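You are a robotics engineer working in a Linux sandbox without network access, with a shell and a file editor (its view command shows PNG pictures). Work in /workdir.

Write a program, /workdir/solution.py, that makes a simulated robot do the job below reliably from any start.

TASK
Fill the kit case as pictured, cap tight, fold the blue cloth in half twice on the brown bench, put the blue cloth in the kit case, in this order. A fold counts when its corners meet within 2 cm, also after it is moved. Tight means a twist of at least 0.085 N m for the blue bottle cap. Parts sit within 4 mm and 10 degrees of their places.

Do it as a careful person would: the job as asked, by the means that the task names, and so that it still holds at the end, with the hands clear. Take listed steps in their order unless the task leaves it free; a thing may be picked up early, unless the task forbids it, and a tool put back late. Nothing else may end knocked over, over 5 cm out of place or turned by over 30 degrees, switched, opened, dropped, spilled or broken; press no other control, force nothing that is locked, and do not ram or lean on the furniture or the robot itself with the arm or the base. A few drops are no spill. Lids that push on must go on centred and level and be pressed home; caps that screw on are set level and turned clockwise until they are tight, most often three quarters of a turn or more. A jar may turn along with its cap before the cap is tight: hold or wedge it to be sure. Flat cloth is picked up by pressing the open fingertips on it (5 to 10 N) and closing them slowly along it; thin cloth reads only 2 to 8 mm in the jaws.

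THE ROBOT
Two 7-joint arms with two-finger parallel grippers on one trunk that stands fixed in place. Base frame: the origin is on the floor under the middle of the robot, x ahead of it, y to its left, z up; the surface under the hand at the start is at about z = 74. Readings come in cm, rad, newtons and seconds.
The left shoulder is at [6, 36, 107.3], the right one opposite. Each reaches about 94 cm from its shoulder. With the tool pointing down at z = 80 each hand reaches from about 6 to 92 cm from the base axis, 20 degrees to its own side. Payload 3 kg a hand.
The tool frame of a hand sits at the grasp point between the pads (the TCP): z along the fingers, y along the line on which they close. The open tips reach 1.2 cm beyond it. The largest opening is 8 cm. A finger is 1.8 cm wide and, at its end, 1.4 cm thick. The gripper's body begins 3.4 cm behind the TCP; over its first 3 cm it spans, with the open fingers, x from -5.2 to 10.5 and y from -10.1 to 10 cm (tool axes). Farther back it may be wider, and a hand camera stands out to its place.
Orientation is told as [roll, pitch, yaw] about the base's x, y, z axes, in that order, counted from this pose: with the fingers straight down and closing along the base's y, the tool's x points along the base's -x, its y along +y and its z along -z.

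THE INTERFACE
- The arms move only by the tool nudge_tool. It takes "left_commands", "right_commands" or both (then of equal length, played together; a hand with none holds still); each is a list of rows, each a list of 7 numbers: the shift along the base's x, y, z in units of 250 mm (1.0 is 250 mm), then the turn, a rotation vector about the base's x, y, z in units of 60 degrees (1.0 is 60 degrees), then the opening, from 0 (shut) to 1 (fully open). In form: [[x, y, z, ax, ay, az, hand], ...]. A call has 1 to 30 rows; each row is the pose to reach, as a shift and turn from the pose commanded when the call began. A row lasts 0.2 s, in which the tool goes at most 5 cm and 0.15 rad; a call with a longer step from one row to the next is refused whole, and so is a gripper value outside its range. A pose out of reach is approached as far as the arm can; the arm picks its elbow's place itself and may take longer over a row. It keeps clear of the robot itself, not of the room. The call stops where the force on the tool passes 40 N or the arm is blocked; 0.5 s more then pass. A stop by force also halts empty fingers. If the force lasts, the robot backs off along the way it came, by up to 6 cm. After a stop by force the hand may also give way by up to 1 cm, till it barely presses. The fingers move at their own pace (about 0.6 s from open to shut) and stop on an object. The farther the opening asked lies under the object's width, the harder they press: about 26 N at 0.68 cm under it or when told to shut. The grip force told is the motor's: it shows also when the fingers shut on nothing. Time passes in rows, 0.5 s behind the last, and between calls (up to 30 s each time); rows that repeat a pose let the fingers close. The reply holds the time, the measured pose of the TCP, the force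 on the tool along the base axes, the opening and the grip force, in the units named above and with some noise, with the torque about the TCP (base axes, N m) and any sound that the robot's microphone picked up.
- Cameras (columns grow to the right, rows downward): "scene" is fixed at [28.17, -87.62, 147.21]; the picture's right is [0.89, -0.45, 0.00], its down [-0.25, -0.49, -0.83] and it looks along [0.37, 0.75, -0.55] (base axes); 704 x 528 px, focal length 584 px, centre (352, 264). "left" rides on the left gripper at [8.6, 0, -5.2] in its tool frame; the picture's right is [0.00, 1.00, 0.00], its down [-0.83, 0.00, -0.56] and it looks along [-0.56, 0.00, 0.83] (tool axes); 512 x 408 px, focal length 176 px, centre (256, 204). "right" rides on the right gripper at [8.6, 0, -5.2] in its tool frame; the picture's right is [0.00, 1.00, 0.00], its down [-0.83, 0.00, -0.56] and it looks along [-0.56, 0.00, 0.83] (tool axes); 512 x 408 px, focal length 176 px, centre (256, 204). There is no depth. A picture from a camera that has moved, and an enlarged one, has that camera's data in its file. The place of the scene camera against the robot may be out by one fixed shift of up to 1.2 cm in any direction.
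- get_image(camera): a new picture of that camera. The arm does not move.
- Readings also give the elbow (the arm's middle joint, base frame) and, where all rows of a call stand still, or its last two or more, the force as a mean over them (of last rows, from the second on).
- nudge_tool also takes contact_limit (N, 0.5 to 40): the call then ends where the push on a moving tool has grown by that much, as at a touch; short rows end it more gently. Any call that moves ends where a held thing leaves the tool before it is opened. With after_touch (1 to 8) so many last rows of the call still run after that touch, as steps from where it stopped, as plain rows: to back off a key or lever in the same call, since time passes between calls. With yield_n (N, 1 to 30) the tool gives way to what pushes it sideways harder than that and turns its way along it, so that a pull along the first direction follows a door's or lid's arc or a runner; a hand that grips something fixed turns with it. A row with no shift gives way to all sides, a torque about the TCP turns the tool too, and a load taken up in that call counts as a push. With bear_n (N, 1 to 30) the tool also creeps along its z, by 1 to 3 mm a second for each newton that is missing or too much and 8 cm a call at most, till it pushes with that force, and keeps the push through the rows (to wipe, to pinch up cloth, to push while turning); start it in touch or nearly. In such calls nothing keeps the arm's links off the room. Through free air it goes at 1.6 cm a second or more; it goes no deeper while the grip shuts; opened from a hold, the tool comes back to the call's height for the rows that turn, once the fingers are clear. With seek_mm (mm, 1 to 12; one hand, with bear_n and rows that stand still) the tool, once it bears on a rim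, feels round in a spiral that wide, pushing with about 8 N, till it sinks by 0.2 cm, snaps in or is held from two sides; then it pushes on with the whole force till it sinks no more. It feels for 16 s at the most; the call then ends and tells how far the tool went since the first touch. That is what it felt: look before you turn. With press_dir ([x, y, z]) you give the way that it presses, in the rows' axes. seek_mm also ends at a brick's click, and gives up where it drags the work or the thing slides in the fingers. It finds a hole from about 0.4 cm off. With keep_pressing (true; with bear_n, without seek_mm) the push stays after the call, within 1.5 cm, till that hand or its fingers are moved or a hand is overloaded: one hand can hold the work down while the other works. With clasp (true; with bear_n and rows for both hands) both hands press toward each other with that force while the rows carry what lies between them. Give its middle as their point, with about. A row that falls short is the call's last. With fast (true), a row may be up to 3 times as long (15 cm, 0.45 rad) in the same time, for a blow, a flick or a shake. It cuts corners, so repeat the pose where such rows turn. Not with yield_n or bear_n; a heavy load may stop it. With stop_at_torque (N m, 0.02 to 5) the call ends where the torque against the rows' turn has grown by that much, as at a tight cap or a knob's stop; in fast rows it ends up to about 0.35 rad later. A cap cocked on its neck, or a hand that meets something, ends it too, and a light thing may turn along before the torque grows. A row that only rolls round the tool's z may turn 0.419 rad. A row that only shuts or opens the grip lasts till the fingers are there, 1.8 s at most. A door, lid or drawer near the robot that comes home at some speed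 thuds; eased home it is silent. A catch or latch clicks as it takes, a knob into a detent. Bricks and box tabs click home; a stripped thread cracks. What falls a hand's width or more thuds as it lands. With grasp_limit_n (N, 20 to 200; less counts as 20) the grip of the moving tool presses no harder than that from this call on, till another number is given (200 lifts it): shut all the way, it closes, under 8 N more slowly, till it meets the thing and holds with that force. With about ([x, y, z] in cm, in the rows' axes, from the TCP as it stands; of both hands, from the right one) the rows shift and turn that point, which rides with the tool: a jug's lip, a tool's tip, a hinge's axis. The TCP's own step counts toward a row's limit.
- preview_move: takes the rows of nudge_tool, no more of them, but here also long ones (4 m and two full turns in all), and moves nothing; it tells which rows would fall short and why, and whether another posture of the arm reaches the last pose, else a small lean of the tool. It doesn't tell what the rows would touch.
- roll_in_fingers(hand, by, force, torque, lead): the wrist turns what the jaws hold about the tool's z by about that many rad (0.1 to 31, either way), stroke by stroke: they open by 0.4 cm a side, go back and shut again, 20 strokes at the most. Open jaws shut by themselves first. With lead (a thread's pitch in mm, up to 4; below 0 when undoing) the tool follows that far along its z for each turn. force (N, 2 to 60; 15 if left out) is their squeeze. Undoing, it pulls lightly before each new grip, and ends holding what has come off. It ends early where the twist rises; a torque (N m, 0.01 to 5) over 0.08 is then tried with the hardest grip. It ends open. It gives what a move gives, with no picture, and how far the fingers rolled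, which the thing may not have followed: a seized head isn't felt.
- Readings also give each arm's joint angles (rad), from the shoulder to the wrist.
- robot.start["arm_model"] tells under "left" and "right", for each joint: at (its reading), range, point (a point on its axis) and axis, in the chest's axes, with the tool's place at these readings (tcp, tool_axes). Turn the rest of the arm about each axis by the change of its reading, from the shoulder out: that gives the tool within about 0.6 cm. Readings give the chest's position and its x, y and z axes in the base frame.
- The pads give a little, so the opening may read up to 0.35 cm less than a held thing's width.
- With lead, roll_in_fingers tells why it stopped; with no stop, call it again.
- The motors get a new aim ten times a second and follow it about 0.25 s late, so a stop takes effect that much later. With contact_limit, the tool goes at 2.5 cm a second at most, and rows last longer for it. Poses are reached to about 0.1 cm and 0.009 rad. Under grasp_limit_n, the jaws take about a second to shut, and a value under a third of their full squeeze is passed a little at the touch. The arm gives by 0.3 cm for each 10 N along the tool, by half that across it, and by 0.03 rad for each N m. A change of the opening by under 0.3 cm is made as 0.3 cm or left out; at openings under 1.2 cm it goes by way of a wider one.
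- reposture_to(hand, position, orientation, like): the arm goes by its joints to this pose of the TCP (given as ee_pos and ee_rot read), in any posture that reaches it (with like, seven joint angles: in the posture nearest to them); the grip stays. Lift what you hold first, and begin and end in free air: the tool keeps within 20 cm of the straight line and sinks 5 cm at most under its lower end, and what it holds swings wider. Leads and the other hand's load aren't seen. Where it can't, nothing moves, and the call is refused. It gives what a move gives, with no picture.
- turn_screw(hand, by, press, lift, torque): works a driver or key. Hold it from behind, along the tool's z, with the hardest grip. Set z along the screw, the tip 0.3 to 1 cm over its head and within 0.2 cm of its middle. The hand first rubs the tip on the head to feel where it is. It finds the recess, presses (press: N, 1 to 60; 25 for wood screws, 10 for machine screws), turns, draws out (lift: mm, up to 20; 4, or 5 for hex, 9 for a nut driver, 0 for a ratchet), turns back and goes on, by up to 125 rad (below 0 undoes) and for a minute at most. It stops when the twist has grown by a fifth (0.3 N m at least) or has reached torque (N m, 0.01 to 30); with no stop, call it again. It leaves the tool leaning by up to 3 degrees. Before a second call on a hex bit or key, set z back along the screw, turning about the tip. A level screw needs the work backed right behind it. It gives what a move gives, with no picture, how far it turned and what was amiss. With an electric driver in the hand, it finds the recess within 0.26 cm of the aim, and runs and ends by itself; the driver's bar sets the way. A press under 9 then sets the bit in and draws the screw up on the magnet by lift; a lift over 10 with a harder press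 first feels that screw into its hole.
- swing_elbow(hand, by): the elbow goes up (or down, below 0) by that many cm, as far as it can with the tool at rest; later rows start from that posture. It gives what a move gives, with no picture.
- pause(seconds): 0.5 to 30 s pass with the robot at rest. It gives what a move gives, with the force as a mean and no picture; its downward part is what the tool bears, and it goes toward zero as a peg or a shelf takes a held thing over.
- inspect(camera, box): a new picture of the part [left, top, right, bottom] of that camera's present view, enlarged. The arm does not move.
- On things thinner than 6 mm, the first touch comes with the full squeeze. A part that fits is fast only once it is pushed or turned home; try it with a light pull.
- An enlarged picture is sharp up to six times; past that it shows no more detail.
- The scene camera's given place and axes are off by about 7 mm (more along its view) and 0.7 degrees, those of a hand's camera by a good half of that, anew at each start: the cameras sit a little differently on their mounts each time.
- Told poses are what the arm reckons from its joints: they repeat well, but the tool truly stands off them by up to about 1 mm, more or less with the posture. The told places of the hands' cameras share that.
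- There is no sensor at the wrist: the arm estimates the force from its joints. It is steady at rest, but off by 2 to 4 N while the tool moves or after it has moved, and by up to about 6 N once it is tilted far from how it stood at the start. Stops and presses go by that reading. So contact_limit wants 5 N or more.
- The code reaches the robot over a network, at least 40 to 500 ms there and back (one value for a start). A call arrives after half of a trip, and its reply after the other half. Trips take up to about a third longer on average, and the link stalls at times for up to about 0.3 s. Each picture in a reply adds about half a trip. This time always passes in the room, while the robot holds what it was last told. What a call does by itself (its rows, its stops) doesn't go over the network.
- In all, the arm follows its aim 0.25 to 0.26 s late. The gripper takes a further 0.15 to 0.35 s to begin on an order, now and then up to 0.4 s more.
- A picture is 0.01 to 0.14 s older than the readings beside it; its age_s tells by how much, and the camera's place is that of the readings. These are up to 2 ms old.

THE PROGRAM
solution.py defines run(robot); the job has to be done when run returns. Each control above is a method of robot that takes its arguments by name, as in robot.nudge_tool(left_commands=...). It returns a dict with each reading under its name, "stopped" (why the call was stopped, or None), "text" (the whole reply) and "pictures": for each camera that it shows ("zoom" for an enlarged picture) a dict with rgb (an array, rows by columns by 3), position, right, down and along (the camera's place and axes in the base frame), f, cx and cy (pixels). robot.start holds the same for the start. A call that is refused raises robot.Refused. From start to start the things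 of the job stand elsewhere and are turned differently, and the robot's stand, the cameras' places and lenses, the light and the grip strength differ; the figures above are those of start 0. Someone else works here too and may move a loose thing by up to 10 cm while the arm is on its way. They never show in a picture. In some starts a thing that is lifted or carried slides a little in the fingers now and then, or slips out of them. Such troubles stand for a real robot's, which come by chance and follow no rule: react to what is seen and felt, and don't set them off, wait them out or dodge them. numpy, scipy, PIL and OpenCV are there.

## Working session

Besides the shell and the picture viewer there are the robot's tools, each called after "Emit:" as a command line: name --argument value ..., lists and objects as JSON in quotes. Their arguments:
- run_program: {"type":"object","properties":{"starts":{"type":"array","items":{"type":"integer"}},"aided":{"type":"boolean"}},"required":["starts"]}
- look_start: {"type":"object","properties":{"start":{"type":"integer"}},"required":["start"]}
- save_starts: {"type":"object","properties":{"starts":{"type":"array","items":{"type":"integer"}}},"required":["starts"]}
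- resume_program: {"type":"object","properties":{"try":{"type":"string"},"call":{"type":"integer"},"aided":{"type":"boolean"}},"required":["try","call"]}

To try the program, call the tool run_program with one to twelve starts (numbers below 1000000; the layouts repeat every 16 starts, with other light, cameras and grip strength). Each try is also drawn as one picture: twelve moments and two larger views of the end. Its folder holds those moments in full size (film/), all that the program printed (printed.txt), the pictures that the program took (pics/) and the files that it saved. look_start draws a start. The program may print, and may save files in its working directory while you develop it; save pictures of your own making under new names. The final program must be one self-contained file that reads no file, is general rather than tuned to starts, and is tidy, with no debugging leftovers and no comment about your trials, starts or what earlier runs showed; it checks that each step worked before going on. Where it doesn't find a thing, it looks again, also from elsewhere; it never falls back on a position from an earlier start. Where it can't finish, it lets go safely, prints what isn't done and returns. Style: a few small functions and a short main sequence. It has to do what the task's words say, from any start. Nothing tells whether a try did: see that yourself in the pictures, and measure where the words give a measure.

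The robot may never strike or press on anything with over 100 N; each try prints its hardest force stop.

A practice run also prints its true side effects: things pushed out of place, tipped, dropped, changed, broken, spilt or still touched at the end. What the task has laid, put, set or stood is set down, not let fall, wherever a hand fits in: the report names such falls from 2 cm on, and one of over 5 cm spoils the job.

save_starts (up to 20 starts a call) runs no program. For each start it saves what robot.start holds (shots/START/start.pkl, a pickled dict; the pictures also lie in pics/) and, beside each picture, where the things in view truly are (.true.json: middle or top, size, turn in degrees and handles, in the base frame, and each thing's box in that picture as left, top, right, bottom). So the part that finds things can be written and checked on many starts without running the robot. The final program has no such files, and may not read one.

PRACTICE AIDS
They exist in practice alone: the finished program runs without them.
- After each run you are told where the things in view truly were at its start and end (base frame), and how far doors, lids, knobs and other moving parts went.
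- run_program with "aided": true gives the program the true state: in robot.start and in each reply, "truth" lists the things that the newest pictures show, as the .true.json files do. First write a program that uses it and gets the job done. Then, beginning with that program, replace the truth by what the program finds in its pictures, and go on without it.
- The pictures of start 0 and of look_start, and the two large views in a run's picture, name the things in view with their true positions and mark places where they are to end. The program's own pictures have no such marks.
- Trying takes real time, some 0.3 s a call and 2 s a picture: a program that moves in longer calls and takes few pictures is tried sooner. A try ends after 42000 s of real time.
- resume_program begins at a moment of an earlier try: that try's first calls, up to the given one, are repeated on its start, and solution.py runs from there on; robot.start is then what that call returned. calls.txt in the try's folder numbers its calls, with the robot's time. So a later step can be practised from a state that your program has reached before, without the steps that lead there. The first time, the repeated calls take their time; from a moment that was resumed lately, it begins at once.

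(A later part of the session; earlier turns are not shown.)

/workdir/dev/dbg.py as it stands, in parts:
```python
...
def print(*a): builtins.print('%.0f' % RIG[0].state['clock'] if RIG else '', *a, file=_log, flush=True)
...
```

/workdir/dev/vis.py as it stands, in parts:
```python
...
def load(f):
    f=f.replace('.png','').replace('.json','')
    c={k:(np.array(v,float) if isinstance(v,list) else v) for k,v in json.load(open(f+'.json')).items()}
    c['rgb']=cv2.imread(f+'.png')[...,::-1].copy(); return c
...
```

```bash
cd /workdir; cat src/d_kit.py src/z_main.py; cat dev/b.sh dev/v.py dev/u.py dev/full.py
```

```text
# ---------------------------------------------------------------- finding the parts

PARTS = ("bottle", "cap", "pot", "lid", "brush")
HOLES = {"bottle": (6.5, 1.83), "pot": (-0.5, 2.0), "brush": (-7.0, 0.59)}  # place along the foam strip, radius
# Of each packed part: its hole, and a ring (height over the case's floor, radius) on which a colour then shows.
PACKED = {"bottle": ("bottle", (7.2, 0.3), "white"), "cap": ("bottle", (7.4, 0.3), "blue"), "pot": ("pot", (4.3, 1.7), "red"),
          "lid": ("pot", (4.3, 1.7), "white"), "brush": ("brush", (3.0, 0.3), "wood")}
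REACH = 76.0      # from the shoulder, with the fingers down
LOW = 1.68        # least height of a slanting tool over the bench
MOUTHS = {"bottle": (4.49, 1.72, 0, "white"), "pot": (4.37, 1.7, 0, None)}  # the clearest edge of each in its hole
FEELERS = sorted(((0.07 * i, 0.09 * j) for i in range(-6, 7) for j in (0, 1, -1) if not j or abs(i) < 3),
                 key=lambda feeler: np.hypot(feeler[0], 2.5 * feeler[1]))


def clearance(name):
    """So high a part is carried that it drags on nothing, however far it slides in the fingers."""
    return max(THINGS[name].height - THINGS[name].grip + TIP + 0.4, 1.9)


def box_gap(points, centre, yaw, back, front, half):
    """Signed distances from a rectangle that stands at centre and is turned by yaw."""
    along, across = (points - centre) @ way(yaw), (points - centre) @ way(yaw + 90)
    out = np.array([np.maximum(-back - along, along - front), abs(across) - half])
    return np.linalg.norm(np.maximum(out, 0), axis=0) + np.minimum(out.max(0), 0)


class Bench:
    """What has been seen on the bench."""

    def __init__(self, rig):
        self.rig = rig
        self.foam = None                 # latest sighting of the case's foam strip
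        self.loose = dict.fromkeys(PARTS)  # places of the parts that are not yet in the case
        self.stand = None                # place of the brush's block
        self.blocked = []                # (place, yaw) with which the hand met something
        self.tall = np.empty((0, 3))     # points covered by the leaflet and other big pale things
        self.bare = np.empty((0, 3))     # points with bare bench all around

    def find_case(self):
        for x, y in ((46, -32), (62, -32), (32, -32), (46, -12), (46, -50), (54, -25)):
            self.rig.travel("right", at((x, y), 104), 0, 8)
            self.foam = spot(self.rig.look("right"), "foam")
            if self.foam:
                return
        raise Failed("the kit case is not in sight")

    def measure_case(self):
        """Look at the foam strip from straight above."""
        self.rig.choose("right")
        for _ in range(4):
            before = self.foam
            self.rig.travel("right", at(before.place + 8 * way(before.yaw), 92), before.yaw, 8)
            self.foam = spot(self.rig.look("right"), "foam", before.place)
            if not self.foam:
                self.find_case()
            elif gap(self.foam.place, before.place) < 1:
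                return
        raise Failed("the holes in the case cannot be made out")

    def hole(self, name):
        """The middle of the part's hole, on the case's floor."""
        return at(self.foam.place + HOLES[name][0] * way(self.foam.yaw + 90), FLOOR)

    def packed(self):
        return {name: self.hole(name) for name in HOLES if name not in self.loose}

    def level(self, name, place):
        """The height of what a loose part rests on at this place: the foam, the case's floor, its block or the bench."""
        for back, height in ((3, BENCH + THINGS["foam"].height), (23.7, FLOOR)):
            if box_gap(place, self.foam.place, self.foam.yaw, back, 3, 10.3) < 0:
                return height
        return BENCH + 0.5 * (name == "brush" and self.stand is not None and gap(place, self.stand) < 2)

    def shows_packed(self, name):
        (hole, ring, colour), view = PACKED[name], self.foam.view
        return np.mean(view.sample(view.masks[colour], self.hole(hole) + lathe(ring)) == 1) > 0.6

    def survey(self, hand, x, y):
        """Look down from a point given relative to the foam strip, and note what is there."""
        self.rig.travel(hand, within_reach(hand, at(self.foam.place + (x, y, 0), 104)), 0, 8)
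        view, found = self.rig.look(hand), {}
        for name in self.loose:
            taken = [*found.values(), *self.packed().values()]
            fresh = [s for level in (BENCH, FLOOR, BENCH + THINGS["foam"].height)[:1 + 2 * (y < 20)] for s in sightings(view, name, level)
                     if self.level(None, s.place) == level and all(gap(s.place, p) > 2.5 for p in taken)]
            if fresh:
                found[name] = min(fresh, key=lambda s: s.error).place
        self.loose.update(found)
        if hand == "left":
            grid = np.stack(np.meshgrid(np.arange(15, 100.0), np.arange(-10, 70.0), BENCH, indexing="ij"), -1)[:, :, 0]
            pale = cv2.medianBlur(np.uint8(view.sample(view.masks["pale"], grid) == 1), 5)
            brown = np.uint8(view.sample(view.brown, grid) == 1)
            self.tall = np.r_[self.tall, grid[cv2.morphologyEx(pale, cv2.MORPH_OPEN, np.ones((9, 9))) > 0]]
            self.bare = np.r_[self.bare, grid[cv2.erode(brown, np.ones((7, 7)), borderValue=0) > 0]]
        return found

    def search(self, name):
        for hand, x, y in (("left", -12, 58), ("left", 6, 58), ("left", -19, 42), ("left", -5, 36), ("left", -3, 72),
                           ("left", 14, 48), ("right", -14, 28), ("right", -12, 0), ("right", 2, 14), ("right", 2, -12)):
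            self.rig.choose(hand)
            if name in self.survey(hand, x, y):
                return self.loose[name]
        raise Failed(f"the {name} is not in sight")

    def obstacles(self, name):
        """(points, radius, height) of everything but the named part."""
        things = [(p, THINGS[k].width / 2, THINGS[k].height + 0.5) for k, p in {**self.loose, **self.packed()}.items()
                  if k != name and p is not None]
        case = posed(np.array([(x, y, 0.0) for x in np.linspace(-22, 1.5, 9) for y in np.linspace(-9, 9, 7)]),
                     self.foam.place, self.foam.yaw)
        return things + [(self.stand, 3.2, 2.5), (case, 2.3, RIM - BENCH), (self.tall, 0, 30)]

    def room(self, name, place, yaw):
        """The least gap between a hand that holds the part here and the things around."""
        thing, gaps = THINGS[name], [2.5]
        for points, radius, height in self.obstacles(name):
            boxes = [(1.2, 1.2, thing.width / 2 + 3.4)] * (height > thing.grip - 1.5)
            boxes += [(3.5, 3.5, 10.1), (10.5, 0, 3)] * (height > thing.grip + 3)
            gaps += [np.min(box_gap(points, place, yaw, *box), initial=9) - radius for box in boxes]
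        return min(gaps)

    def best_yaw(self, hand, name, place):
        liked = azimuth(hand, place) + 20
        return max(liked + np.arange(-105, 121, 15), key=lambda yaw: self.room(name, place, yaw) - abs(yaw - liked) / 200
                   - 3 * sum(gap(p, place) < 2 and abs(y - yaw) < 20 for p, y in self.blocked))

    def free_place(self, name, hands, margin, reach=REACH):
        """A bare spot that these hands reach, if possible with this margin to things and to the bench's edge."""
        spots = np.unique(self.bare, axis=0)
        if not len(spots):
            raise Failed(f"there is no room to set the {name} down")
        free = [cdist(spots, np.atleast_2d(points)).min(1, initial=99) - radius for points, radius, _ in self.obstacles(name)]
        merit = np.min(free, 0).clip(max=margin) + 0.2 * (spots[:, 0] - spots[:, 0].min()).clip(max=9)
        for hand in hands:
            away = np.linalg.norm((spots - shoulder(hand))[:, :2], axis=1)
            merit -= 5 * (away - reach + 1).clip(0) + (REACH + 29 - reach - away).clip(0) + away / 100
        return spots[merit.argmax()]

    def route(self, name, start, goal, yaws, free):
        """A way for the carried part's foot, as points and yaws: around other things rather than over them."""
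        thing, routes, obstacles = THINGS[name], [], self.obstacles(name)[:-1]
        count, front = 3 + int(gap(start, goal) / 2 + abs(yaws[1] - yaws[0]) / 60), self.foam.place[0] - 24
        yaws, along = np.linspace(*yaws, count), np.linspace(0, 1, count)
        for share, aside in product((0.2, 0.4), (0, 5, -5, 10, -10, 15, -15)):
            points = start + np.outer(along, goal - start)
            points += np.outer(np.interp(along, (0, share, 1), (0, aside, 0)), way(bearing(goal - start) + 90))
            heights = np.full(count, free)
            for (k, point), (others, radius, height) in product(enumerate(points), obstacles):
                for box, need in (((3.5, 3.5, thing.width / 2 + 3), height + (free if height <= 3 else 1.9)),
                                  ((5, 5, 12), height - thing.grip - 2.4), ((12, 0, 5), height - thing.grip - 2.4)):
                    if need > heights[k] and box_gap(others, point, yaws[k], *box).min() < radius:
                        heights[k] = need
            astray = abs(points[:, 0] - points[:, 0].clip(min(front, start[0], goal[0]), max(start[0], goal[0]))).max()
            points[:, 2] = [BENCH + (heights - 1.5 * abs(np.arange(count) - k)).max() for k in range(count)]
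            routes.append((points[:, 2].sum() + 0.3 * abs(aside) + 50 * astray, points))
        return [points for _, points in sorted(routes, key=lambda route: route[0])], yaws

    def locate(self, hand, name):
        """Hover over the part and measure it; gives the sighting and the yaw to take it with, or None."""
        place, yaw = self.loose[name], self.best_yaw(hand, name, self.loose[name])
        middle, swings = place + 0.6 * THINGS[name].height * Z, [0, -70, 70]
        for _ in range(6):
            least = azimuth(hand, place) - 90
            ahead = 3 * way(yaw) * (cdist([place], self.tall).min(initial=99) > 14)
            self.rig.travel(hand, within_reach(hand, at(middle + ahead, HOVER)), np.clip(yaw + swings[0], least, least + 240), 8)
            view = self.rig.look(hand, middle, 12 if swings[0] else 8)
            seen = spot(view, name, place, self.level(name, place))
            if not seen:
                swings.pop(0)
                if swings:
                    continue
                break
            self.loose[name], place, before = seen.place, seen.place, middle
            middle = place + 0.6 * THINGS[name].height * (way(seen.yaw) if seen.lying else Z)
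            yaw = least + (seen.yaw - least) % 180 if seen.lying else self.best_yaw(hand, name, place)
            if gap(middle, before) < 1.5:
                on_cloth = np.mean(view.sample(view.masks["blue"], place + lathe((0, 3))) == 1) > 0.4
                return seen._replace(place=place + 0.15 * on_cloth * Z), yaw
        self.loose[name] = None
        return None


# ---------------------------------------------------------------- handling the parts

def keep(rig, hand, name):
    if not 0.4 * THINGS[name].width < rig.width(hand) < THINGS[name].width + 0.45 or "left the tool" in (rig.state["stopped"] or ""):
        raise Slipped(f"the {name} is not in the fingers")


def lower(rig, hand, z):
    """Go straight down to z or till something is touched; gives the height reached."""
    rig.go(hand, at(rig.aim[hand][0], z), step=0.25, contact_limit=6)
    return rig.pose(hand)[0][2]


def grasp(bench, hand, name, seen, yaw):
    """Shut the fingers on the part; gives its foot relative to the tool, in tool axes."""
    rig, thing = bench.rig, THINGS[name]
    goal = seen.place + (thing.grip * way(seen.yaw) + max(thing.width / 2, 1.35) * Z if seen.lying else thing.grip * Z)
    rig.travel(hand, within_reach(hand, at(goal, HOVER - 2)), yaw, thing.width + 2)
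    if rig.move({hand: [(goal + above * Z, None, None) for above in (clearance(name) + 0.7, 0.2)]}, contact_limit=8):
        bench.blocked.append((seen.place, yaw))
        raise Slipped(f"the hand cannot get at the {name}")
    rig.settle(hand, goal, facing(yaw))
    rig.go(hand, opening=0)
    keep(rig, hand, name)
    position, rotation = rig.pose(hand)
    return rotation.inv().apply(seen.place - position) * (1, 0, 1)


def carry(bench, hand, name, foot, place, yaw, free):
    """Carry the held part, with this much free under it, till its foot is over the place."""
    rig, goal = bench.rig, place - facing(yaw).apply(foot) + free * Z
    start = rig.aim[hand][0]
    routes, yaws = bench.route(name, start, goal, (rig.yaw(hand), yaw), free)
    reached = [gap(p, shoulder(hand)) for p in (start, goal)]
    points = min(routes, key=lambda route: not all(min(32, *reached) - 0.1 < gap(p, shoulder(hand)) < max(REACH, *reached) + 0.1 for p in route))
    points = points + foot[2] * Z
    lift = [(p, None, 0) for p in (start + 0.4 * Z, at(start, max(points[0, 2], start[2] + 0.4)))]
    stopped = rig.move({hand: lift + [(p, facing(y), 0) for p, y in zip(points[1:], yaws[1:])]}, step=2.6)
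    keep(rig, hand, name)
    if "force" in stopped:
        raise Slipped(f"the way of the {name} is blocked")
    rig.settle(hand, goal, facing(yaw))
    keep(rig, hand, name)


def check_hold(rig, hand, name, foot):
    """Look at the held part; gives the picture, the way from the tool to the part's foot, and its tilt if it shows."""
    position, rotation = rig.pose(hand)
    view = rig.look(hand, position - Z, 8)
    seen, tilt = see_held(view, name, position, position + rotation.apply(foot))
    return view, seen - position, tilt


def unload(rig, hand):
    """Draw back from a press till the hand barely touches."""
    rig.go(hand, rig.aim[hand][0] + 0.033 * max(rig.state[hand + "_contact_force"][2], 0) * Z)
    rig.sync(hand)


def let_go(rig, hand, name):
    """Open gently, back out along the fingers and rise."""
    width = THINGS[name].width
    rig.move({hand: [(None, None, width + more) for more in (-0.2, 0.3, 0.8, 1.5, 2)]})
    rig.sync(hand)
    clear = rig.aim[hand][0] - 5 * rig.aim[hand][1].apply(Z)
    rig.move({hand: [(clear, None, None), (at(clear, HOVER), None, None)]}, step=2)


def set_down(bench, hand, name, foot):
    """Stand the held part on a free spot that both hands reach, righting it if it has swung in the fingers."""
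    rig, place = bench.rig, bench.free_place(name, SIDE, 8)
    yaw = bench.best_yaw(hand, name, place)
    carry(bench, hand, name, foot, place, yaw, clearance(name))
    _, down, tilt = check_hold(rig, hand, name, foot)
    righting = pitch(way(yaw), np.clip(tilt, -25, 25) if tilt and abs(tilt) > 3.5 and name in HOLES else 0)
    goal = place - righting.apply(down)
    rig.go(hand, goal + 0.8 * Z, righting * facing(yaw), step=1)
    lower(rig, hand, goal[2] - 0.3)
    keep(rig, hand, name)
    let_go(rig, hand, name)
    bench.loose[name] = place


def quarter_turn(rig, hand, name, grip, yaw, toward, rest):
    """Take the part aslant and swing it so that its side toward the yaw (1) or away from it (-1) comes up."""
    first, sweep = 51 if toward > 0 else -32, np.interp(rest, (LOW, 2.4), (83, 90))
    level, slant, swung = (pitch(way(yaw), angle) * facing(yaw) for angle in (0, first, first - toward * sweep))
    rig.go(hand, opening=THINGS[name].width + 0.8, rows=3, hold=1)
    rig.move({hand: [(rig.aim[hand][0] + 0.2 * Z, level, None), (grip + 0.2 * Z, level, None), (None, slant, None)]}, step=1)
    rig.settle(hand, grip, slant)
    rig.go(hand, opening=0)
    rig.move({hand: [(grip + Z, slant, 0), (at(grip, BENCH + rest + 1.2), level, 0), (None, swung, 0)]}, step=1.5)
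    keep(rig, hand, name)
    rig.go(hand, at(grip, BENCH + max(rest - 0.4 * (rest > 3), LOW)), step=0.12, contact_limit=6)


def stand_up(bench, hand, name, seen, yaw):
    """Lay a fallen part in a clear spot and swing it upright, by way of its side if it is upside down."""
    rig, thing = bench.rig, THINGS[name]
    place, below = bench.free_place(name, [hand], 14, reach=64), grasp(bench, hand, name, seen, yaw) * Z
    toward = np.sign(way(yaw) @ way(seen.yaw)) if seen.lying else 1
    yaw, axis = azimuth(hand, place) - 90, max(thing.width / 2, LOW)
    carry(bench, hand, name, below, place, yaw, 2.5)
    lower(rig, hand, BENCH + below[2])
    if not seen.lying:
        high = max(thing.height / 2, LOW)
        quarter_turn(rig, hand, name, place + high * Z, yaw, 1, max(thing.width / 2 + 0.2, LOW))
        place = place + (high - thing.height + thing.grip) * way(yaw)
    quarter_turn(rig, hand, name, place + axis * Z, yaw, toward, max(thing.grip, LOW))
    let_go(rig, hand, name)
    bench.loose[name] = place


def fetch(bench, name):
    """Get the part upright into the right hand; gives its foot in tool axes."""
    fallen = False
    for _ in range(8):
        place = bench.search(name) if bench.loose[name] is None else bench.loose[name]
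        reach = REACH + 4 * (gap(place, shoulder("left")) < 31)
        use_left = gap(place, shoulder("right")) > reach or fallen and 31 < gap(place, shoulder("left")) < REACH - 6
        hand = "left" if use_left else "right"
        bench.rig.choose(hand)
        seen, yaw = bench.locate(hand, name) or (None, None)
        if seen is None:
            continue
        askew = seen.lying or upside_down(name, seen)
        if askew and (use_left or fallen):
            stand_up(bench, hand, name, seen, yaw)
        elif use_left:
            set_down(bench, hand, name, grasp(bench, hand, name, seen, yaw))
        elif not askew and gap(seen.place, shoulder(hand)) < reach + 1:
            return grasp(bench, hand, name, seen, yaw)
        fallen = askew and not (use_left or fallen)
    raise Failed(f"the {name} could not be picked up")


def seat(bench, name, foot, base, edge, height, depth):
    """Set the held part into or onto the thing with this edge, feeling around at this height till it sinks by depth."""
    rig, yaw = bench.rig, bench.foam.yaw + 90
    carry(bench, "right", name, foot, base + height * Z, yaw, clearance(name))
    for feelers in (FEELERS[:7], FEELERS):
        view, down, tilt = check_hold(rig, "right", name, foot)
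        base, clearly = see_seat(view, [edge], base)
        if tilt is None or abs(tilt) > (5 if name in HOLES else 12) or clearly < 0.25:
            break
        middle = base + height * Z - down
        for along, across in feelers:
            point = middle + along * way(yaw) + across * way(yaw + 90) + 0.5 * Z
            if rig.go("right", point, facing(yaw), contact_limit=8):
                break
            rig.settle("right", point, facing(yaw))
            reached = lower(rig, "right", middle[2] - depth - 0.5)
            keep(rig, "right", name)
            if reached < middle[2] - 0.6 * depth:
                return True
            rig.go("right", point)
        rig.go("right", rig.aim["right"][0] + 1.5 * Z)
    return False


def insert(bench, name, foot):
    """Stand the bottle, the pot or the brush in its hole."""
    depth = BENCH + THINGS["foam"].height - FLOOR
    return seat(bench, name, foot, bench.hole(name), (depth, HOLES[name][1], 0, None), depth, depth)


def put_on(bench, name, foot, depth):
    """Set the cap on the bottle or the lid on the pot."""
    jar = PACKED[name][0]
    return seat(bench, name, foot, bench.hole(jar), MOUTHS[jar], THINGS[jar].height, depth)


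def tight(rig):
    """Does the pressed cap resist a short turn with well over the twist asked for?"""
    return "torque" in rig.go("right", None, spin(Z, -6) * rig.aim["right"][1], rows=3, bear_n=22, stop_at_torque=0.13)


def screw_on(bench, name, foot):
    """Turn the cap home in strokes, pressing down so that the bottle does not turn along."""
    rig = bench.rig
    if not put_on(bench, name, foot, 0.9):
        return False
    start = at(rig.pose("right")[0], FLOOR + THINGS["bottle"].height + 0.4)
    for stroke in range(7):
        if stroke:
            rig.move({"right": [(None, facing(yaw), 4) for yaw in (35, 140)]}, turn=0.145)
            rig.settle("right", start - min(0.15 * stroke, 0.4) * Z, facing(140))
            rig.go("right", opening=0)
        rig.move({"right": [(None, None, 0)] * 4 + [(None, facing(yaw), 0) for yaw in (35, -70)]}, turn=0.145, bear_n=20)
        keep(rig, "right", name)
        done = stroke >= 2 and tight(rig) and tight(rig)
        unload(rig, "right")
        if done:
            return True
        rig.go("right", opening=4)
    raise Failed("the cap is not tight")


def press_on(bench, name, foot):
    """Press the lid onto the pot till it clicks."""
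    rig = bench.rig
    rig.sounds = ""
    if not put_on(bench, name, foot, 0.55):
        return False
    for force in (28, 30):
        if "snap" not in rig.sounds and "click" not in rig.sounds:
            rig.go("right", rows=12, bear_n=force)
            unload(rig, "right")
    return "snap" in rig.sounds or "click" in rig.sounds


def retake(bench, name):
    """Take up a part that has come to its place by a slip, so as to set it properly."""
    jar = PACKED[name][0]
    place = bench.hole(jar) + (name != jar) * (THINGS[jar].height - THINGS[name].height / 2) * Z
    return grasp(bench, "right", name, Sighting(0, place, 0, False, None, None), bench.foam.yaw + 90)


def pack(bench, name, put_home):
    """Fetch a part and put it home; after a slip, find it again and start over."""
    take = fetch
    for _ in range(14):
        try:
            foot = take(bench, name)
            home = put_home(bench, name, foot)
            if home:
                let_go(bench.rig, "right", name)
                bench.loose[name] = None
            else:
                set_down(bench, "right", name, foot)
        except Slipped as trouble:
            print(f"Trying again: {trouble}.")
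            bench.rig.withdraw()
            home, bench.loose[name] = False, None
        bench.measure_case()
        take = retake if bench.shows_packed(name) else fetch
        if home and take is retake:
            del bench.loose[name]
            return
    raise Failed(f"the {name} is not in its place")


def look_around(rig):
    """Find the case and the parts, and true up both hand cameras on them."""
    bench = Bench(rig)
    rig.park("left")
    for _ in range(3):
        bench.find_case()
        if rig.calibrate("right", "foam", bench.foam.place, ((-90, 4, 100), (-90, 1, 90), (0, 8, 91), (90, 1, 90), (90, 4, 100))):
            break
    bench.measure_case()
    rig.park("right")
    for _ in range(3):
        bench.survey("left", 6, 58)
        if rig.calibrate("left", "pot", bench.search("pot"), ((-45, -3, 97), (-90, 1, 91), (0, -6, 91), (90, 1, 91), (0, 6, 91))):
            break
    bench.stand = bench.search("brush")
    for name in PARTS:
        if bench.loose[name] is None:
            bench.search(name)
    return bench


def fill_case(bench):
    for name, finish in zip(PARTS, (insert, screw_on, insert, press_on, insert)):
        pack(bench, name, finish)


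def attempt(step, bench, *arguments):
    """Do a step with the cloth; after a slip, look again and start it over."""
    for _ in range(4):
        try:
            return step(bench, *arguments)
        except Slipped as trouble:
            print(f"Trying again: {trouble}.")
            bench.rig.withdraw()
    raise Failed("the cloth keeps slipping away")


def run(robot):
    rig = Rig(robot)
    undone = ["filling the case", "the first fold", "the second fold", "putting the cloth in the case"]
    try:
        bench = look_around(rig)
        fill_case(bench)
        undone.pop(0)
        middle = attempt(fold_toward_robot, bench)
        undone.pop(0)
        middle = attempt(fold_leftward, bench, middle)
        undone.pop(0)
        attempt(stow, bench, middle)
        print("The job is done.")
    except (Failed, robot.Refused) as reason:
        print(f"Stopped, as {reason}. Not done: {', '.join(undone)}.")
    rig.withdraw()
cd /workdir/src; cat a_head.py b_see.py c_rig.py d_kit.py e_cloth.py z_main.py ../dev/dbg.py ../dev/dbc.py $(for f in "$@"; do echo ../dev/$f.py; done) > ../solution.py; python3 -m py_compile ../solution.py

VS = [dict(d=d, slant=0) for d in (8.5, 8.9, 9.3, 9.7, 10.1, 10.5)]
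def run(robot):
    rig = Rig(robot); bench = look_around(rig)
    v = VS[VAR % len(VS)]; P.update(v); print('variant', VAR % len(VS))
    try: attempt(stow, bench, attempt(fold_leftward, bench, attempt(fold_toward_robot, bench)))
    except Failed as e: return print('FAILED', e)

def HOOK(rig, ends, foot, half):
    c = OC(); HELD['c'] = c; mm = lambda a: ' '.join('%d' % round(10 * x) for x in a)
    print('LAY', mm(ends[0][:2] - foot[:2] - (0, 15.15)), mm(ends[1][:2] - foot[:2] + (0, 15.15))); HELD['s'] = 'half %.1f laid %s | %s seen %s | %s held %s | %s' % (half, mm((c[3] - foot)[:3] - (0, 15, 0)), mm((c[2] - foot)[:3] + (0, 15, 0)), mm((ends[0] - c[3])[:2]), mm((ends[1] - c[2])[:2]), mm(c[0] - rig.pose('left')[0]), mm(c[1] - rig.pose('right')[0]))
def _f1(r, b, near, size, h):
    if h == 0.3:
        c = OC(); mm = lambda a: ' '.join('%d' % round(10 * x) for x in a)
        print('F1 L', mm(c[0] - c[3]), 'R', mm(c[1] - c[2]), 'size %.1f' % r.size[0], 'drag', mm((c - HELD['c'])[[3, 2], 0]), HELD['s'])
wrap(None, 'survey_cloth', _f1)

def STAGE(rig, hand, style, pin):
    if style.span == FOURFOLD.span:
        rig.look(hand, pin + 4 * Y, 10); c = OC()[[3, 0, 1, 2]]; HELD.setdefault('d', []).append(' '.join('%d' % round(10 * x) for x in (c - pin) @ unit(at(rig.pose(hand)[1].apply(Y), 0))))
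        if len(HELD['d']) == 3: print('DD', ' > '.join(HELD.pop('d'))); S2('pinched')
```

```bash
cd /workdir; cat dev/dbg.py dev/dbc.py; cat dev/c1.sh dev/c2.sh dev/f.sh; diff dev/e_cloth_v9.py src/e_cloth.py; ls runs | tail -15
```

```text
import os, builtins, functools
_log = open('log.txt', 'w'); TRUTH = {}; RIG = []
import re; VAR = int((re.findall(r'start(\d+)', os.getcwd()) or [0])[-1])//16
np.set_printoptions(precision=2, suppress=True, linewidth=200)
def print(*a): builtins.print('%.0f' % RIG[0].state['clock'] if RIG else '', *a, file=_log, flush=True)
def _note(r):
    for t in r.get('truth') or []:
        if 'centre' in t and t['name'] != 'brush block': TRUTH[t['name'].split()[-1]] = t
class Spy:
    def __init__(s, robot): s.r = robot; s.start = robot.start; s.Refused = robot.Refused; s.n = 0; _note(robot.start)
    def __getattr__(s, name):
        def call(**kw):
            r = getattr(s.r, name)(**kw); _note(r); s.n += 1
            st = r.get('stopped') or ''
            if st and 'as much as was asked' not in st and 'torque grew' not in st: print('STOP #%d' % s.n, st[:130])
            for l in r['text'].split('\n'):
                if l.startswith('heard') or 'out of reach' in l or 'seek_mm' in kw and ('felt' in l or 'sank' in l or 'seek' in l): print('  #%d' % s.n, l[:170])
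            return r
        return call
_init = Rig.__init__
def _i(s, robot): _init(s, Spy(robot)); RIG.append(s)
Rig.__init__ = _i
def wrap(owner, name, after=None, before=None):
    f = getattr(owner, name) if owner else globals()[name]
    def g(*a, **k):
        if before: before(*a)
        r = f(*a, **k)
        if after: after(r, *a)
        return r
    setattr(owner, name, g) if owner else globals().__setitem__(name, g)
def terr(n, p): return (p[:2]-TRUTH[n]['centre'][:2]) if n in TRUTH else p[:2]
def tstate(n): return '%s %s tilt %s yaw %s' % (n, TRUTH[n]['centre'], TRUTH[n]['tilt'], TRUTH[n]['yaw']) if n in TRUTH else n
HELD = {}
wrap(Rig, 'calibrate', lambda r, s, h, *a: r or print('CAL FAILED', h))
wrap(Bench, 'search', lambda r, s, n: TRUTH and np.abs(terr(n, r)).max() > 1 and print('search #%d' % s.rig.robot.n, n, terr(n, r)))
wrap(Bench, 'locate', lambda r, s, h, n: print('locate #%d' % s.rig.robot.n, h, n, *(('NONE', tstate(n)) if r is None else (terr(n, r[0].place), int(r[1]), 'LYING %.0f' % r[0].yaw if r[0].lying else ''))))
def _hold(r, rig, h, n, foot):
    p, R = rig.pose(h); d = R.inv().apply(r[1]) - foot
    if r[2] is None or abs(r[2]) > 3.5 or abs(d).max() > 0.25: print('  HOLD #%d' % rig.robot.n, n, d, r[2], *(('true', R.inv().apply(TRUTH[n]['centre']-p)+THINGS[n].height/2*Z-foot, TRUTH[n]['tilt']) if TRUTH else ()))
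wrap(None, 'check_hold', _hold)
LOWS = []; SEEN = []
wrap(None, 'lower', lambda r, *a: LOWS.append(r))
wrap(None, 'see_seat', lambda r, v, e, p: SEEN.append('%s %.2f' % ((r[0]-p)[:2], r[1])))
wrap(None, 'seat', lambda r, b, n, *a: print('  seat' if r and len(LOWS) < 4 else '  SEAT', n, r, len(LOWS), np.array(LOWS[-3:]), SEEN[-1]), lambda *a: LOWS.clear())
wrap(None, 'tight', lambda r, rig: r or print('  tight', r, rig.pose('right')[0]))
wrap(Bench, 'shows_packed', lambda r, s, n: r or print('  NOT PACKED', tstate(n)))
def _j(r, s, h):
    j = np.array(s.state[h + '_joint angles'])
    if max(abs(j[2]), abs(j[4])) > 0.7 and not np.allclose(HELD.get(h, 0), j, atol=.25): print('  JOINTS #%d' % s.robot.n, h, j); HELD[h] = j


def OC(): return np.array(TRUTH['cloth']['own_corners'])
def S2(tag, r=None):
    if 'cloth' not in TRUTH: return print(tag, r and r.size.round(1))
    t = TRUTH['cloth']; c = OC()[[3, 0, 1, 2]]; d = c[1:]-c[0]
    print(tag, 'x', *['%4.1f' % v for v in d[:, 0]], ' y', *['%4.1f' % v for v in d[:, 1]], ' z', *['%3.1f' % v for v in d[:, 2]], 'top %.1f' % (t['top_z']-74), r and r.size.round(1), 'SP %.1f' % cdist(c, c).max())
wrap(None, 'pinch', lambda r, rig, h, *a: print('  shut #%d' % rig.robot.n, h, HELD['t'] + '=%s' % rig.width(h)))
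wrap(None, 'unjam', lambda r, rig, h: print('  shut #%d UNJAM' % rig.robot.n, 'u%s' % rig.width(h)))
wrap(None, 'shortfall', lambda r, b: print('short %.1f' % r))
def _sv(r, b, near, size, h):
    if h == 0.3: print('f1err', *((OC()[0]-OC()[3]).round(1), (OC()[1]-OC()[2]).round(1)) if TRUTH else (), r.size.round(1))
    if h > 0.4: S2('case ' if h > 0.8 else 'fold2', r)
wrap(None, 'survey_cloth', _sv)
wrap(None, 'keep_cloth', None, lambda rig, *h: (rig.state['stopped'] or min(map(rig.width, h)) < 0.15) and print('keep #%d' % rig.robot.n, [rig.width(k) for k in h]))
def _tl(r, rig, h, point, rot, o):
    R = rig.pose(h)[1]; HELD['t'] = 't%.1f/%.2f' % (abs(np.degrees(np.arcsin(R.apply(Y)[2]))), r - point[2] - TIP)
wrap(None, 'touch', _tl)
cd /workdir; date; python3 dev/d2.py $1 | while read v s rest; do echo "$v $s $(grep F1 runs/$1_start$s/log.txt | cut -d' ' -f3-5,7-9) $rest"; done; grep -E "FAIL|STOP|Trying" runs/$1_*/log.txt | sed 's/runs.[0-9]*_start//; s/.log.txt:[0-9]*//; s/  */ /g' | cut -c1-110; grep -c LAY runs/$1_*/log.txt | grep -v ':1'
cd /workdir; date; python3 dev/d2.py $1 | while read v s rest; do echo "$v $s $(grep F1 runs/$1_start$s/log.txt | cut -d' ' -f3-5,7-9) $rest [$(grep DD runs/$1_start$s/log.txt | cut -d' ' -f3-)]"; done | sed 's/\b0\././g; s/wt/t/'; grep -E "FAIL|STOP|Trying" runs/$1_*/log.txt | sed 's/runs.[0-9]*_start//; s/.log.txt:[0-9]*//; s/  */ /g' | cut -c1-110; grep -c LAY runs/$1_*/log.txt | grep -v ':1'; for d in runs/$1_*; do sed '/LAY/q' $d/log.txt | grep '  shut' | sed 's/.*=0//' | tr -d '\n'; printf ' '; done
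cd /workdir; sh dev/c1.sh $1 | grep -v Trying | sed 's/=0\./=./g; s/\/0\././g'; sh dev/k.sh $1 'SEAT|LYING|NONE|tight|Stopped|reach|Trying|CAL' 100 | sed 's/Trying again: the \(.*\) is not in the fingers./slip:\1/; s/=0\./=./g; s/\/0\././g' | awk '/^==/{printf "\n"; n=split($0,a," "); for(i=2;i<=n;i++){if(a[i]=="shut"){printf "%s %s ",a[i+1],a[i+2]; break}; if(a[i]!="seats")printf "%s ",a[i]}; next}{printf "; %s",$0}' | sed 's/  */ /g'; grep -l Traceback runs/$1_*/printed.txt
6,7c6,9
< # For so many layers: the jaws' opening, how deep they press, how far they first drag, the edge's height, the thickest clean pinch.
< PINCHES = {1: (4.5, 0, 0, 0.1, 0.3), 2: (5, 0.12, 0, 0.3, 0.7), 4: (8, 0.35, 0.9, 0.8, 0.85)}
---
> # span: the jaws' opening; sweep: how far the outer finger travels; depth: how deep they press;
> # height: where the edge lies; thickest: the most that a clean pinch reads.
> Pinch = namedtuple("Pinch", "span sweep depth height thickest")
> SINGLE, DOUBLE, FOURFOLD = Pinch(4.5, 0, 0.2, 0.1, 0.3), Pinch(5, 5, 0.12, 0.3, 0.7), Pinch(8, 8, 0.35, 0.8, 0.85)
9c11
< P = dict(skew=-4.6, ahead=4.05, side=0, more=0.95, s3=5.6, out=1.2, t3=-0.5, asides=(4, 3.2, 4.6), blind=0, ease=0.06, slant=10)
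---
> P = dict(skew=-4.6, ahead=4.05, side=0, more=0.95, s3=5.6, d=9.4, t3=-0.5, asides=(4, 3.2, 4.6), blind=0, ease=0.06, slant=10)
10a13
> def STAGE(*a): pass
78,84c81,85
< def pinch(rig, hand, outside, inward, rotation, span, depth, drag):
<     """One finger drags the top layer inward and pins it while the other sweeps the edge up against it; gives the pinned point."""
<     pin, opening = outside + (span + drag) * inward, span
<     z = touch(rig, hand, outside + span / 2 * inward, rotation, span)
<     if drag:
<         rig.go(hand, at(outside + span / 2 * inward, z), hold=1)
<         rig.go(hand, at(pin - span / 2 * inward, z), step=0.2)
---
> def pinch(rig, hand, outside, inward, rotation, style):
>     """Gather the edge between a finger that stands outside it and one that presses on the cloth; gives where they meet."""
>     meeting, opening = outside + style.sweep * inward, style.span
>     z = touch(rig, hand, outside + style.span / 2 * inward, rotation, style.span)
>     STAGE(rig, hand, style, meeting)
86,87c87,89
<         closing = [(at(pin - w / 2 * inward, z - depth + ease), rotation, w) for w in np.linspace(opening, 0, 2 + int(2 * opening))]
<         if not rig.move({hand: closing}, hold=3, contact_limit=min(14 + 40 * depth, 25)):
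---
>         closing = [(at(meeting + w * (0.5 - style.sweep / style.span) * inward, z - style.depth + ease), rotation, w)
>                    for w in np.linspace(opening, 0, 2 + int(2 * opening))]
>         if not rig.move({hand: closing}, hold=3, contact_limit=min(14 + 40 * style.depth, 25)):
90,91c92,95
<     rig.go(hand, at(pin, z + 0.3), rotation, 0, hold=2)
<     return pin
---
>     STAGE(rig, hand, style, meeting)
>     rig.go(hand, at(meeting, z + 0.3), rotation, 0, hold=2)
>     STAGE(rig, hand, style, meeting)
>     return meeting
107,112c111,116
< def catch(bench, hand, near, aim, inward, rotation, layers):
<     """Look closely at the cloth and pinch it where aim(rim) says, deeper after each miss."""
<     rig, (span, depth, drag, height, thickest) = bench.rig, PINCHES[layers]
<     for deeper in (0, 0.04, 0.08, 0.12):
<         rig.travel(hand, within_reach(hand, at(near + 2 * inward, 86)), bearing(rotation.apply(-X)), span)
<         outside = aim(cloth_rim(bench, rig.look(hand, near, 9), height))
---
> def catch(bench, hand, near, aim, inward, rotation, style):
>     """Look closely at the cloth and pinch it where aim(rim) says; gives the pinched point."""
>     rig = bench.rig
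>     for _ in range(4):
>         rig.travel(hand, within_reach(hand, at(near + 2 * inward, 86)), bearing(rotation.apply(-X)), style.span)
>         outside = aim(cloth_rim(bench, rig.look(hand, near, 9), style.height))
115,116c119,120
<         pin = pinch(rig, hand, outside, inward, rotation, span, depth + deeper, drag)
<         if layers > 1 and rig.width(hand) > thickest:
---
>         pin = pinch(rig, hand, outside, inward, rotation, style)
>         if style != SINGLE and rig.width(hand) > style.thickest:
118c122
<         if 0.16 < rig.width(hand) <= thickest and (deeper or layers != P.get('redo')):
---
>         if 0.16 < rig.width(hand) <= style.thickest:
135c139
<         if all(gap(corner(cloth.rim, cloth.yaw + 135 * k), shoulder(hand)) > 27 for hand, k in SIDE.items()):
---
>         if all(gap(corner(cloth.rim, cloth.yaw + 135 * k), shoulder(hand)) > 29 for hand, k in SIDE.items()):
175c179
<         if gap(*ends) > CLOTH - 0.6 and max(map(gap, ends, aims)) < 3 and not P.pop('spread', 0):
---
>         if gap(*ends) > CLOTH - 0.6 and max(map(gap, ends, aims)) < 3:
190c194
<         pins.append(catch(bench, hand, aim(cloth.rim), aim, u, pitch(u, -1) * facing(cloth.yaw - 90 * k), 1))
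---
>         pins.append(catch(bench, hand, aim(cloth.rim), aim, u, pitch(u, -0.4) * facing(cloth.yaw - 90 * k), SINGLE))
193c197
<     ends = lay_lower_half(bench, half, sum(pins) / 2 + 4 * u, cloth.yaw)
---
>     ends = lay_lower_half(bench, half, sum(pins) / 2 + 8 * u, cloth.yaw)
233c237
<     pin = catch(bench, "left", near, lambda rim: edge(rim, near, v) - 0.4 * v, v, pitch(v, -1.5) * facing(bearing(u)), 2)
---
>     pin = catch(bench, "left", near, lambda rim: edge(rim, near, v) - 0.4 * v, v, pitch(v, -1.5) * facing(bearing(u)), DOUBLE)
276c280,281
<     pin = catch(bench, "right", near, lambda rim: edge(rim, near, v) - P["out"] * v, v, pitch(v, P["t3"]) * taken, 4)
---
>     near = edge(bundle.rim, near, -v) - (P['d'] + FOURFOLD.span) * v
>     pin = catch(bench, "right", near, lambda rim: near, v, pitch(v, P["t3"]) * taken, FOURFOLD)
172_start29
173_start4
174_start12
175_start0
175_start17
175_start26
175_start4
175_start44
175_start45
175_start48
175_start52
175_start65
175_start74
175_start92
175_start93
```

```bash
cd /workdir; cat dev/d2.py; for r in 158 159 160 161 162 163; do echo "== $r"; ls -d runs/${r}_* | wc -l; python3 dev/d2.py $r 2>/dev/null | awk '{print $2, $NF}' | tr '\n' ';'; echo; done; sh dev/c2.sh 175
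```

```text
import sys,glob,re,numpy as np
def P(l): 
    m=re.search(r' x (.*) y (.*) z (.*) top (\S+) .*SP (\S+)',l); return [np.array(g.split(),float) for g in m.groups()]
f=lambda a:' '.join('%d'%round(10*v) for v in a)
for run in sys.argv[1:]:
  rows=[]
  for d in glob.glob(f'/workdir/runs/{run}_*'):
    L=open(d+'/log.txt').read().split('\n'); v=''.join(l.split('variant')[1] for l in L if 'variant' in l).replace("'",'').replace(' ',''); v=v or "-"
    S=[l for l in L if ' SP ' in l and 'TIDY' not in l]; C=[l for l in S if 'case' in l]; B=[l for l in S if 'fold2' in l]; Q=[l for l in S if 'pinched' in l]; sh=[l.split()[-1] for l in L if '  shut' in l]
    if not C or not B: rows.append(f"{v} {d.split('start')[1]} -- {sh}"); continue
    b,c=P(B[-1]),P(C[0]); q=P(Q[-1]) if Q else b; k=[i for i,l in enumerate(L) if 'f1err' in l][0]; sh=[l.split()[-1] for l in L[k:] if '  shut' in l]
    rows.append(f"{v} {d.split('start')[1]} B {f(b[0])}|{f(b[1])} ={b[4][0]} dP {f(q[0]-b[0])}|{f(q[1]-b[1])} C {f(c[0])}|{f(c[1])} ={c[4][0]} w{' '.join(sh)} s{' '.join(l.split()[-1] for l in L if ' short ' in l)}"+''.join(f"\n    > {f(P(l)[0])}|{f(P(l)[1])} ={P(l)[4][0]}" for l in C[1:]).replace('\n   ',''))
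  print('\n'.join(sorted(rows)))
== 158
1
17 [];
== 159
12
0 =0.8;10 =1.0;12 =0.5;58 =1.9;60 =1.3;17 =0.9;26 =0.9;28 =1.0;29 =1.0;32 =2.3;42 =1.8;44 '0.0'];
== 160
6
10 '0.19'];12 '0.23'];17 '0.2'];21 '0.23'];29 '0.22'];44 '0.23'];
== 161
1
295 [];
== 162
12
298 s0.2;299 s0.1;300 s0.1;301 =1.8;302 [];303 =1.5;306 s0.1;307 s0.1;309 =1.8;310 s0.2;311 =3.7;312 =2.0;
== 163
12
0 s0.0;1 't1.1/0.12=0.23'];10 =1.3;12 =1.7;13 =2.5;4 s0.0;16 =2.6;17 =1.8;20 't1.0/0.07=0.23'];26 =2.6;28 =1.2;29 =1.3;
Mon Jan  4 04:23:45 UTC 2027
0 0 L 1 -5 R 4 3 B -8 -3 -5|2 16 12 =1.7 dP 1 1 1|1 2 -6 C -4 12 8|-1 16 4 =2.5 t1.2/.13=.38 t0.5/.25=.41 s1.3 1.1 1.1 > -4 13 3|-1 17 7 =2.6 > -5 13 2|-1 17 7 =2.7 > -5 14 2|-1 16 7 =2.7 [70 72 87 82 > 82 84 99 88 > 86 89 104 92]
0 4 L 7 -5 R 7 4 B -5 2 -2|0 -1 -7 =1.1 dP 0 0 0|2 3 -2 C -7 4 -2|-3 -3 -16 =1.7 t1.3/.10=.44 t0.7/.29=.7 s1.4 .3 > -7 4 0|-3 -2 -6 =1.2 [85 85 84 78 > 97 96 97 87 > 101 103 103 92]
1 17 L 2 -4 R 6 4 B -2 -1 -4|-2 3 -3 =.8 dP -1 0 0|1 1 -5 C -6 8 2|-2 2 -12 =1.6 t1.6/.10=.4 t0.8/.29=.7 s1.4 .3 > -5 8 2|-1 3 0 =1.4 [87 85 90 84 > 93 92 97 88 > 99 98 103 91]
1 26 L 3 -5 R 8 3 B -8 1 -2|1 5 -2 =1.2 dP 0 1 -1|1 0 -7 C -6 8 6|-2 0 -13 =1.7 t1.3/.17=.47 t0.6/.25=.41 s1.2 .6 .6 > -6 8 3|-1 2 -5 =1.5 > -6 8 4|-1 2 -4 =1.4 > -5 8 4|-2 2 -4 =1.4 [84 84 89 82 > 96 96 102 88 > 100 101 105 91]
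2 44 L 11 -3 R 7 5 B -3 0 -2|1 1 -5 =1.0 dP -1 0 -4|1 1 -6 C -3 6 -2|-2 -2 -15 =1.6 t1.2/.15=.37 t1.1/.18=.53 s1.3 .8 .8 > -3 6 -1|-1 0 -9 =1.1 > -3 6 0|-1 -1 -10 =1.2 > -3 6 0|0 0 -6 =1.0 [92 92 93 87 > 97 99 99 90 > 100 102 102 89]
2 45 L 5 -6 R 8 4 B -4 5 -1|1 6 -3 =1.1 dP 0 -1 -2|0 0 -5 C -4 8 -1|-4 -3 -17 =1.7 t1.6/.10=.38 t0.4/.22=.64 s1.6 .9 .8 > -4 9 0|-3 -1 -10 =1.3 > -5 8 0|-3 -1 -9 =1.3 > -5 8 2|-2 0 -5 =1.3 [88 89 95 85 > 97 98 103 90 > 99 100 105 91]
3 48 L 9 -3 R 7 6 B -5 1 -4|-2 0 -4 =.8 dP -1 -5 -9|3 -10 -18 C -7 3 -7|-3 -20 -32 =3.3 t1.4/.17=.45 t0.8/.23=.26 s2.8 2.3 2.2 > -8 3 -11|-3 -16 -26 =2.8 > -8 3 -11|-2 -14 -24 =2.6 > -8 3 -12|-2 -14 -24 =2.7 [99 97 99 95 > 103 102 103 96 > 124 125 114 102]
3 52 L 1 -7 R 6 3 B -7 -1 -3|-1 0 -6 =1.0 dP 1 2 0|8 6 2 C -10 2 -5|-3 -18 -29 =3.0 t1.5/.11=.5 t1.0/.20=.25 s2.8 2.3 2.2 > -10 3 -5|-3 -14 -24 =2.5 > -11 3 -5|-3 -14 -24 =2.5 > -10 3 -6|-2 -14 -23 =2.5 [99 98 99 93 > 97 100 103 96 > 109 116 115 105]
4 65  -- ['t0.2/.12=.21', 't0.4/.15=.16', 't0.1/.17=.16', 't0.3/.16=.0', 't0.1/.19=.16'] []
4 74 L 3 -5 R 5 2 B -8 -3 -2|1 4 -2 =1.0 dP 1 -1 -3|4 -7 -13 C -8 12 10|-1 -14 -25 =3.1 t1.2/.15=.32 t0.9/.24=.26 s2.4 1.8 1.8 > -8 13 6|-1 -11 -20 =2.5 > -8 13 4|0 -9 -20 =2.5 > -9 12 3|0 -9 -20 =2.5 [99 100 103 97 > 103 104 107 97 > 118 123 115 103]
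5 92 L 4 -7 R 5 4 B -4 -1 -1|0 -2 -6 =.9 dP -2 0 0|0 1 -1 C -6 0 -8|-3 -3 -18 =2.0 t1.5/.06=.54 t0.6/.23=.29 s1.5 .4 > -6 0 -5|-3 -2 -6 =1.0 [108 108 106 102 > 106 106 105 101 > 109 109 108 102]
5 93 L 3 -4 R 6 4 B -7 -1 -3|1 2 -2 =.9 dP -1 0 -2|1 0 -8 C -12 -3 -4|-7 -9 -23 =2.4 t1.3/.14=.55 t0.8/.22=.35 s2.0 .6 .4 > -13 -3 -1|-6 -5 -8 =1.5 > -12 -3 0|-6 -5 -5 =1.4 [103 104 105 101 > 107 109 110 105 > 115 117 117 105]
4 STOP #52 stopped in row 2 (left hand): the force on the tool passed its limit at 55 N (the readings are from
65 STOP #79 stopped in row 13 (left hand): the held thing left the tool; the commanded pose is now the measure
65 Trying again: the fingers do not catch the cloth.
65 FAILED the cloth does not lie as it should
runs/175_start65/log.txt:0
.22.24 .2.17 .22.25 .18.18 .21.21 .26.22 .22.22 .25.25 .21.16.16.0.16 .2.2 .22.26 .2.2 
```

```bash
cd /workdir; ls shots | head -50 | tr '\n' ' '; ls shots/1 shots/1/pics; python3 - <<'E'
import json,glob,numpy as np
for s in range(16):
    T={}
    for f in glob.glob(f'/workdir/shots/{s}/pics/*.true.json'):
        d=json.load(open(f)); d=d if isinstance(d,list) else d.get('things',d)
        for t in d: T[t['name']]=t
    c=[t for n,t in T.items() if 'cloth' in n]; k=[t for n,t in T.items() if 'case' in n]
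    if c and k:
        oc=np.array(c[0].get('own_corners') or c[0].get('corners'))
        print(s, np.sort(oc[:,0]-(k[0]['centre'][0]-19))[:2].round(1), k[0]['centre'])
E
```

```text
0 1 10 11 12 13 14 15 2 3 4 5 6 7 8 9 shots/1:
pics
start.pkl

shots/1/pics:
000_left.json
000_left.png
000_left.true.json
000_right.json
000_right.png
000_right.true.json
000_scene.json
000_scene.png
000_scene.true.json
0 [5.5 6.8] [49.0, -22.0, 75.5]
1 [-0.7  0.5] [64.0, -32.0, 75.5]
2 [5.1 8. ] [44.0, -32.0, 75.5]
3 [10.7 12.4] [49.0, -27.0, 75.5]
4 [3.4 3.5] [49.0, -27.0, 75.5]
5 [ 8.7 10. ] [54.0, -32.0, 75.5]
6 [1.3 2.2] [44.0, -32.0, 75.5]
7 [-0.2  0.9] [39.0, -27.0, 75.5]
8 [6.  6.5] [54.0, -32.0, 75.5]
9 [4.9 8. ] [54.0, -32.0, 75.5]
10 [6.9 7.7] [49.0, -22.0, 75.5]
11 [4.9 7. ] [44.0, -32.0, 75.5]
12 [1.3 7.2] [49.0, -37.0, 75.5]
13 [4.2 8.6] [54.0, -32.0, 75.5]
14 [7.  8.4] [39.0, -32.0, 75.5]
15 [4.9 7.4] [39.0, -32.0, 75.5]
```

```bash
cd /workdir; cat dev/sub.py dev/r.py dev/tr.sh; for r in 166 167 168 169 170 171; do echo "== $r"; sh dev/tr.sh $r 2>/dev/null | cut -c1-200 | head -8; done
```

```text
def sub(f, a, b):
    f='/workdir/'+f; s=open(f).read(); assert s.count(a)==1, (f, a, s.count(a)); open(f,'w').write(s.replace(a,b))
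def between(f, a, b, new):
    f='/workdir/'+f; s=open(f).read(); i=s.index(a); j=s.index(b,i) if b else len(s); open(f,'w').write(s[:i]+new+s[j:])

CUTS = (8, 4, 0)
def pinch(rig, hand, outside, v, rotation, span, depth, drag):
    mm = lambda a: ' '.join('%d' % round(10 * x) for x in a); out = []
    def show(tag):
        rig.look(hand, outside + 12 * v, 10); c = OC()[[3, 0, 1, 2]]; HELD.setdefault('c0', c); d = c - HELD['c0']
        out.append('%s %s|%s' % (tag, mm(d[:, 0]), mm(d[:, 1])))
    z = touch(rig, hand, outside + span / 2 * v, rotation, span); show('touch')
    rig.go(hand, at(outside + span / 2 * v, z), hold=1); pin = outside + (span + drag) * v
    rig.go(hand, at(pin - span / 2 * v, z), step=0.2); show('drag')
    for a, b in zip(CUTS, CUTS[1:]):
        st = rig.move({hand: [(at(pin - w / 2 * v, z - depth), rotation, max(0, 0.4 * np.floor(w / 0.4 - 0.01))) for w in np.linspace(a, b, 1 + int(7.5 * (a - b)))]}, hold=3, contact_limit=25); show('w%d%s' % (b, '!' * bool(st)))
    rig.go(hand, at(pin, z + 0.3), rotation, 0, hold=2); show('up'); print('; '.join(out[1:]), rig.width(hand))
    return pin
def run(robot):
    robot.start['pictures'] = {h: robot.get_image(camera=h)['pictures'][h] for h in SIDE}
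    rig = Rig(robot); rig.look('right'); bench = Bench(rig); middle = np.array(TRUTH['cloth']['centre']); bench.find_case(); P['asides'] = ()
    stow(bench, middle)
cd /workdir; for d in runs/$1_*; do echo "== ${d##*start}"; grep -E "TRIAL|STOP" $d/log.txt | cut -d' ' -f3- | sed 's/\b0\././g'; tail -1 $d/printed.txt; done
== 166
== 0
#50 stopped in row 3 (left hand): the force on the tool passed its limit at 55 N (the readings are from after the stop); the commanded
#51 stopped in row 4 (left hand): the force on the tool passed its limit at 49 N (the readings are from after the stop); the commanded
#77 stopped in row 1 (left hand): the force on the tool passed its limit at 52 N (the readings are from after the stop); the commanded
#78 stopped in row 5 (left hand): the force on the tool passed its limit at 54 N (the readings are from after the stop); the commanded
<run_path>.Slipped: the cloth is not in the fingers
== 10
#67 stopped in row 2 (left hand): the force on the tool passed its limit at 86 N (the readings are from after the stop); the commanded
== 167
== 1
.5 4.5 .2 -.8 0 r#52+0 t0.9/.13F5=.23 l#59+0 t0.9/.14F5=.23 R -6 -22 -12 10 L -1 24 -15 5
.5 4.5 .2 -.3 0 r#81+0 t0.4/.15F5=.23 l#88+0 t0.1/.15F5=.23 R -2 -24 -12 8 L -4 24 -13 5
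.5 4.5 .2 -1.3 0 r#112+3 t1.2/.09F9=.23 l#119+0 t1.2/.11F7=.23 R -1 -23 -11 8 L -1 23 -12 6
.5 4.5 .2 .2 0 r#141+0 t0.2/.19F7=.23 l#148+0 t0.2/.17F5=.23 R -1 -22 -13 10 L -2 24 -13 6
.5 4.5 .2 -1.8 0 r#171+2 t1.7/.11F6=.23 l#178+0 t2.0/.15F6=.23 R -4 -23 -10 9 L -3 24 -12 4
== 13
.5 4.5 .2 -.8 0 r#49+0 t0.9/.14F5=.19 l#56+0 t1.0/.14F4=.23 R -4 -23 -12 9 L -1 23 -14 7
== 168
== 29
== 169
== 29
== 170
== 4
== 171
== 12
```

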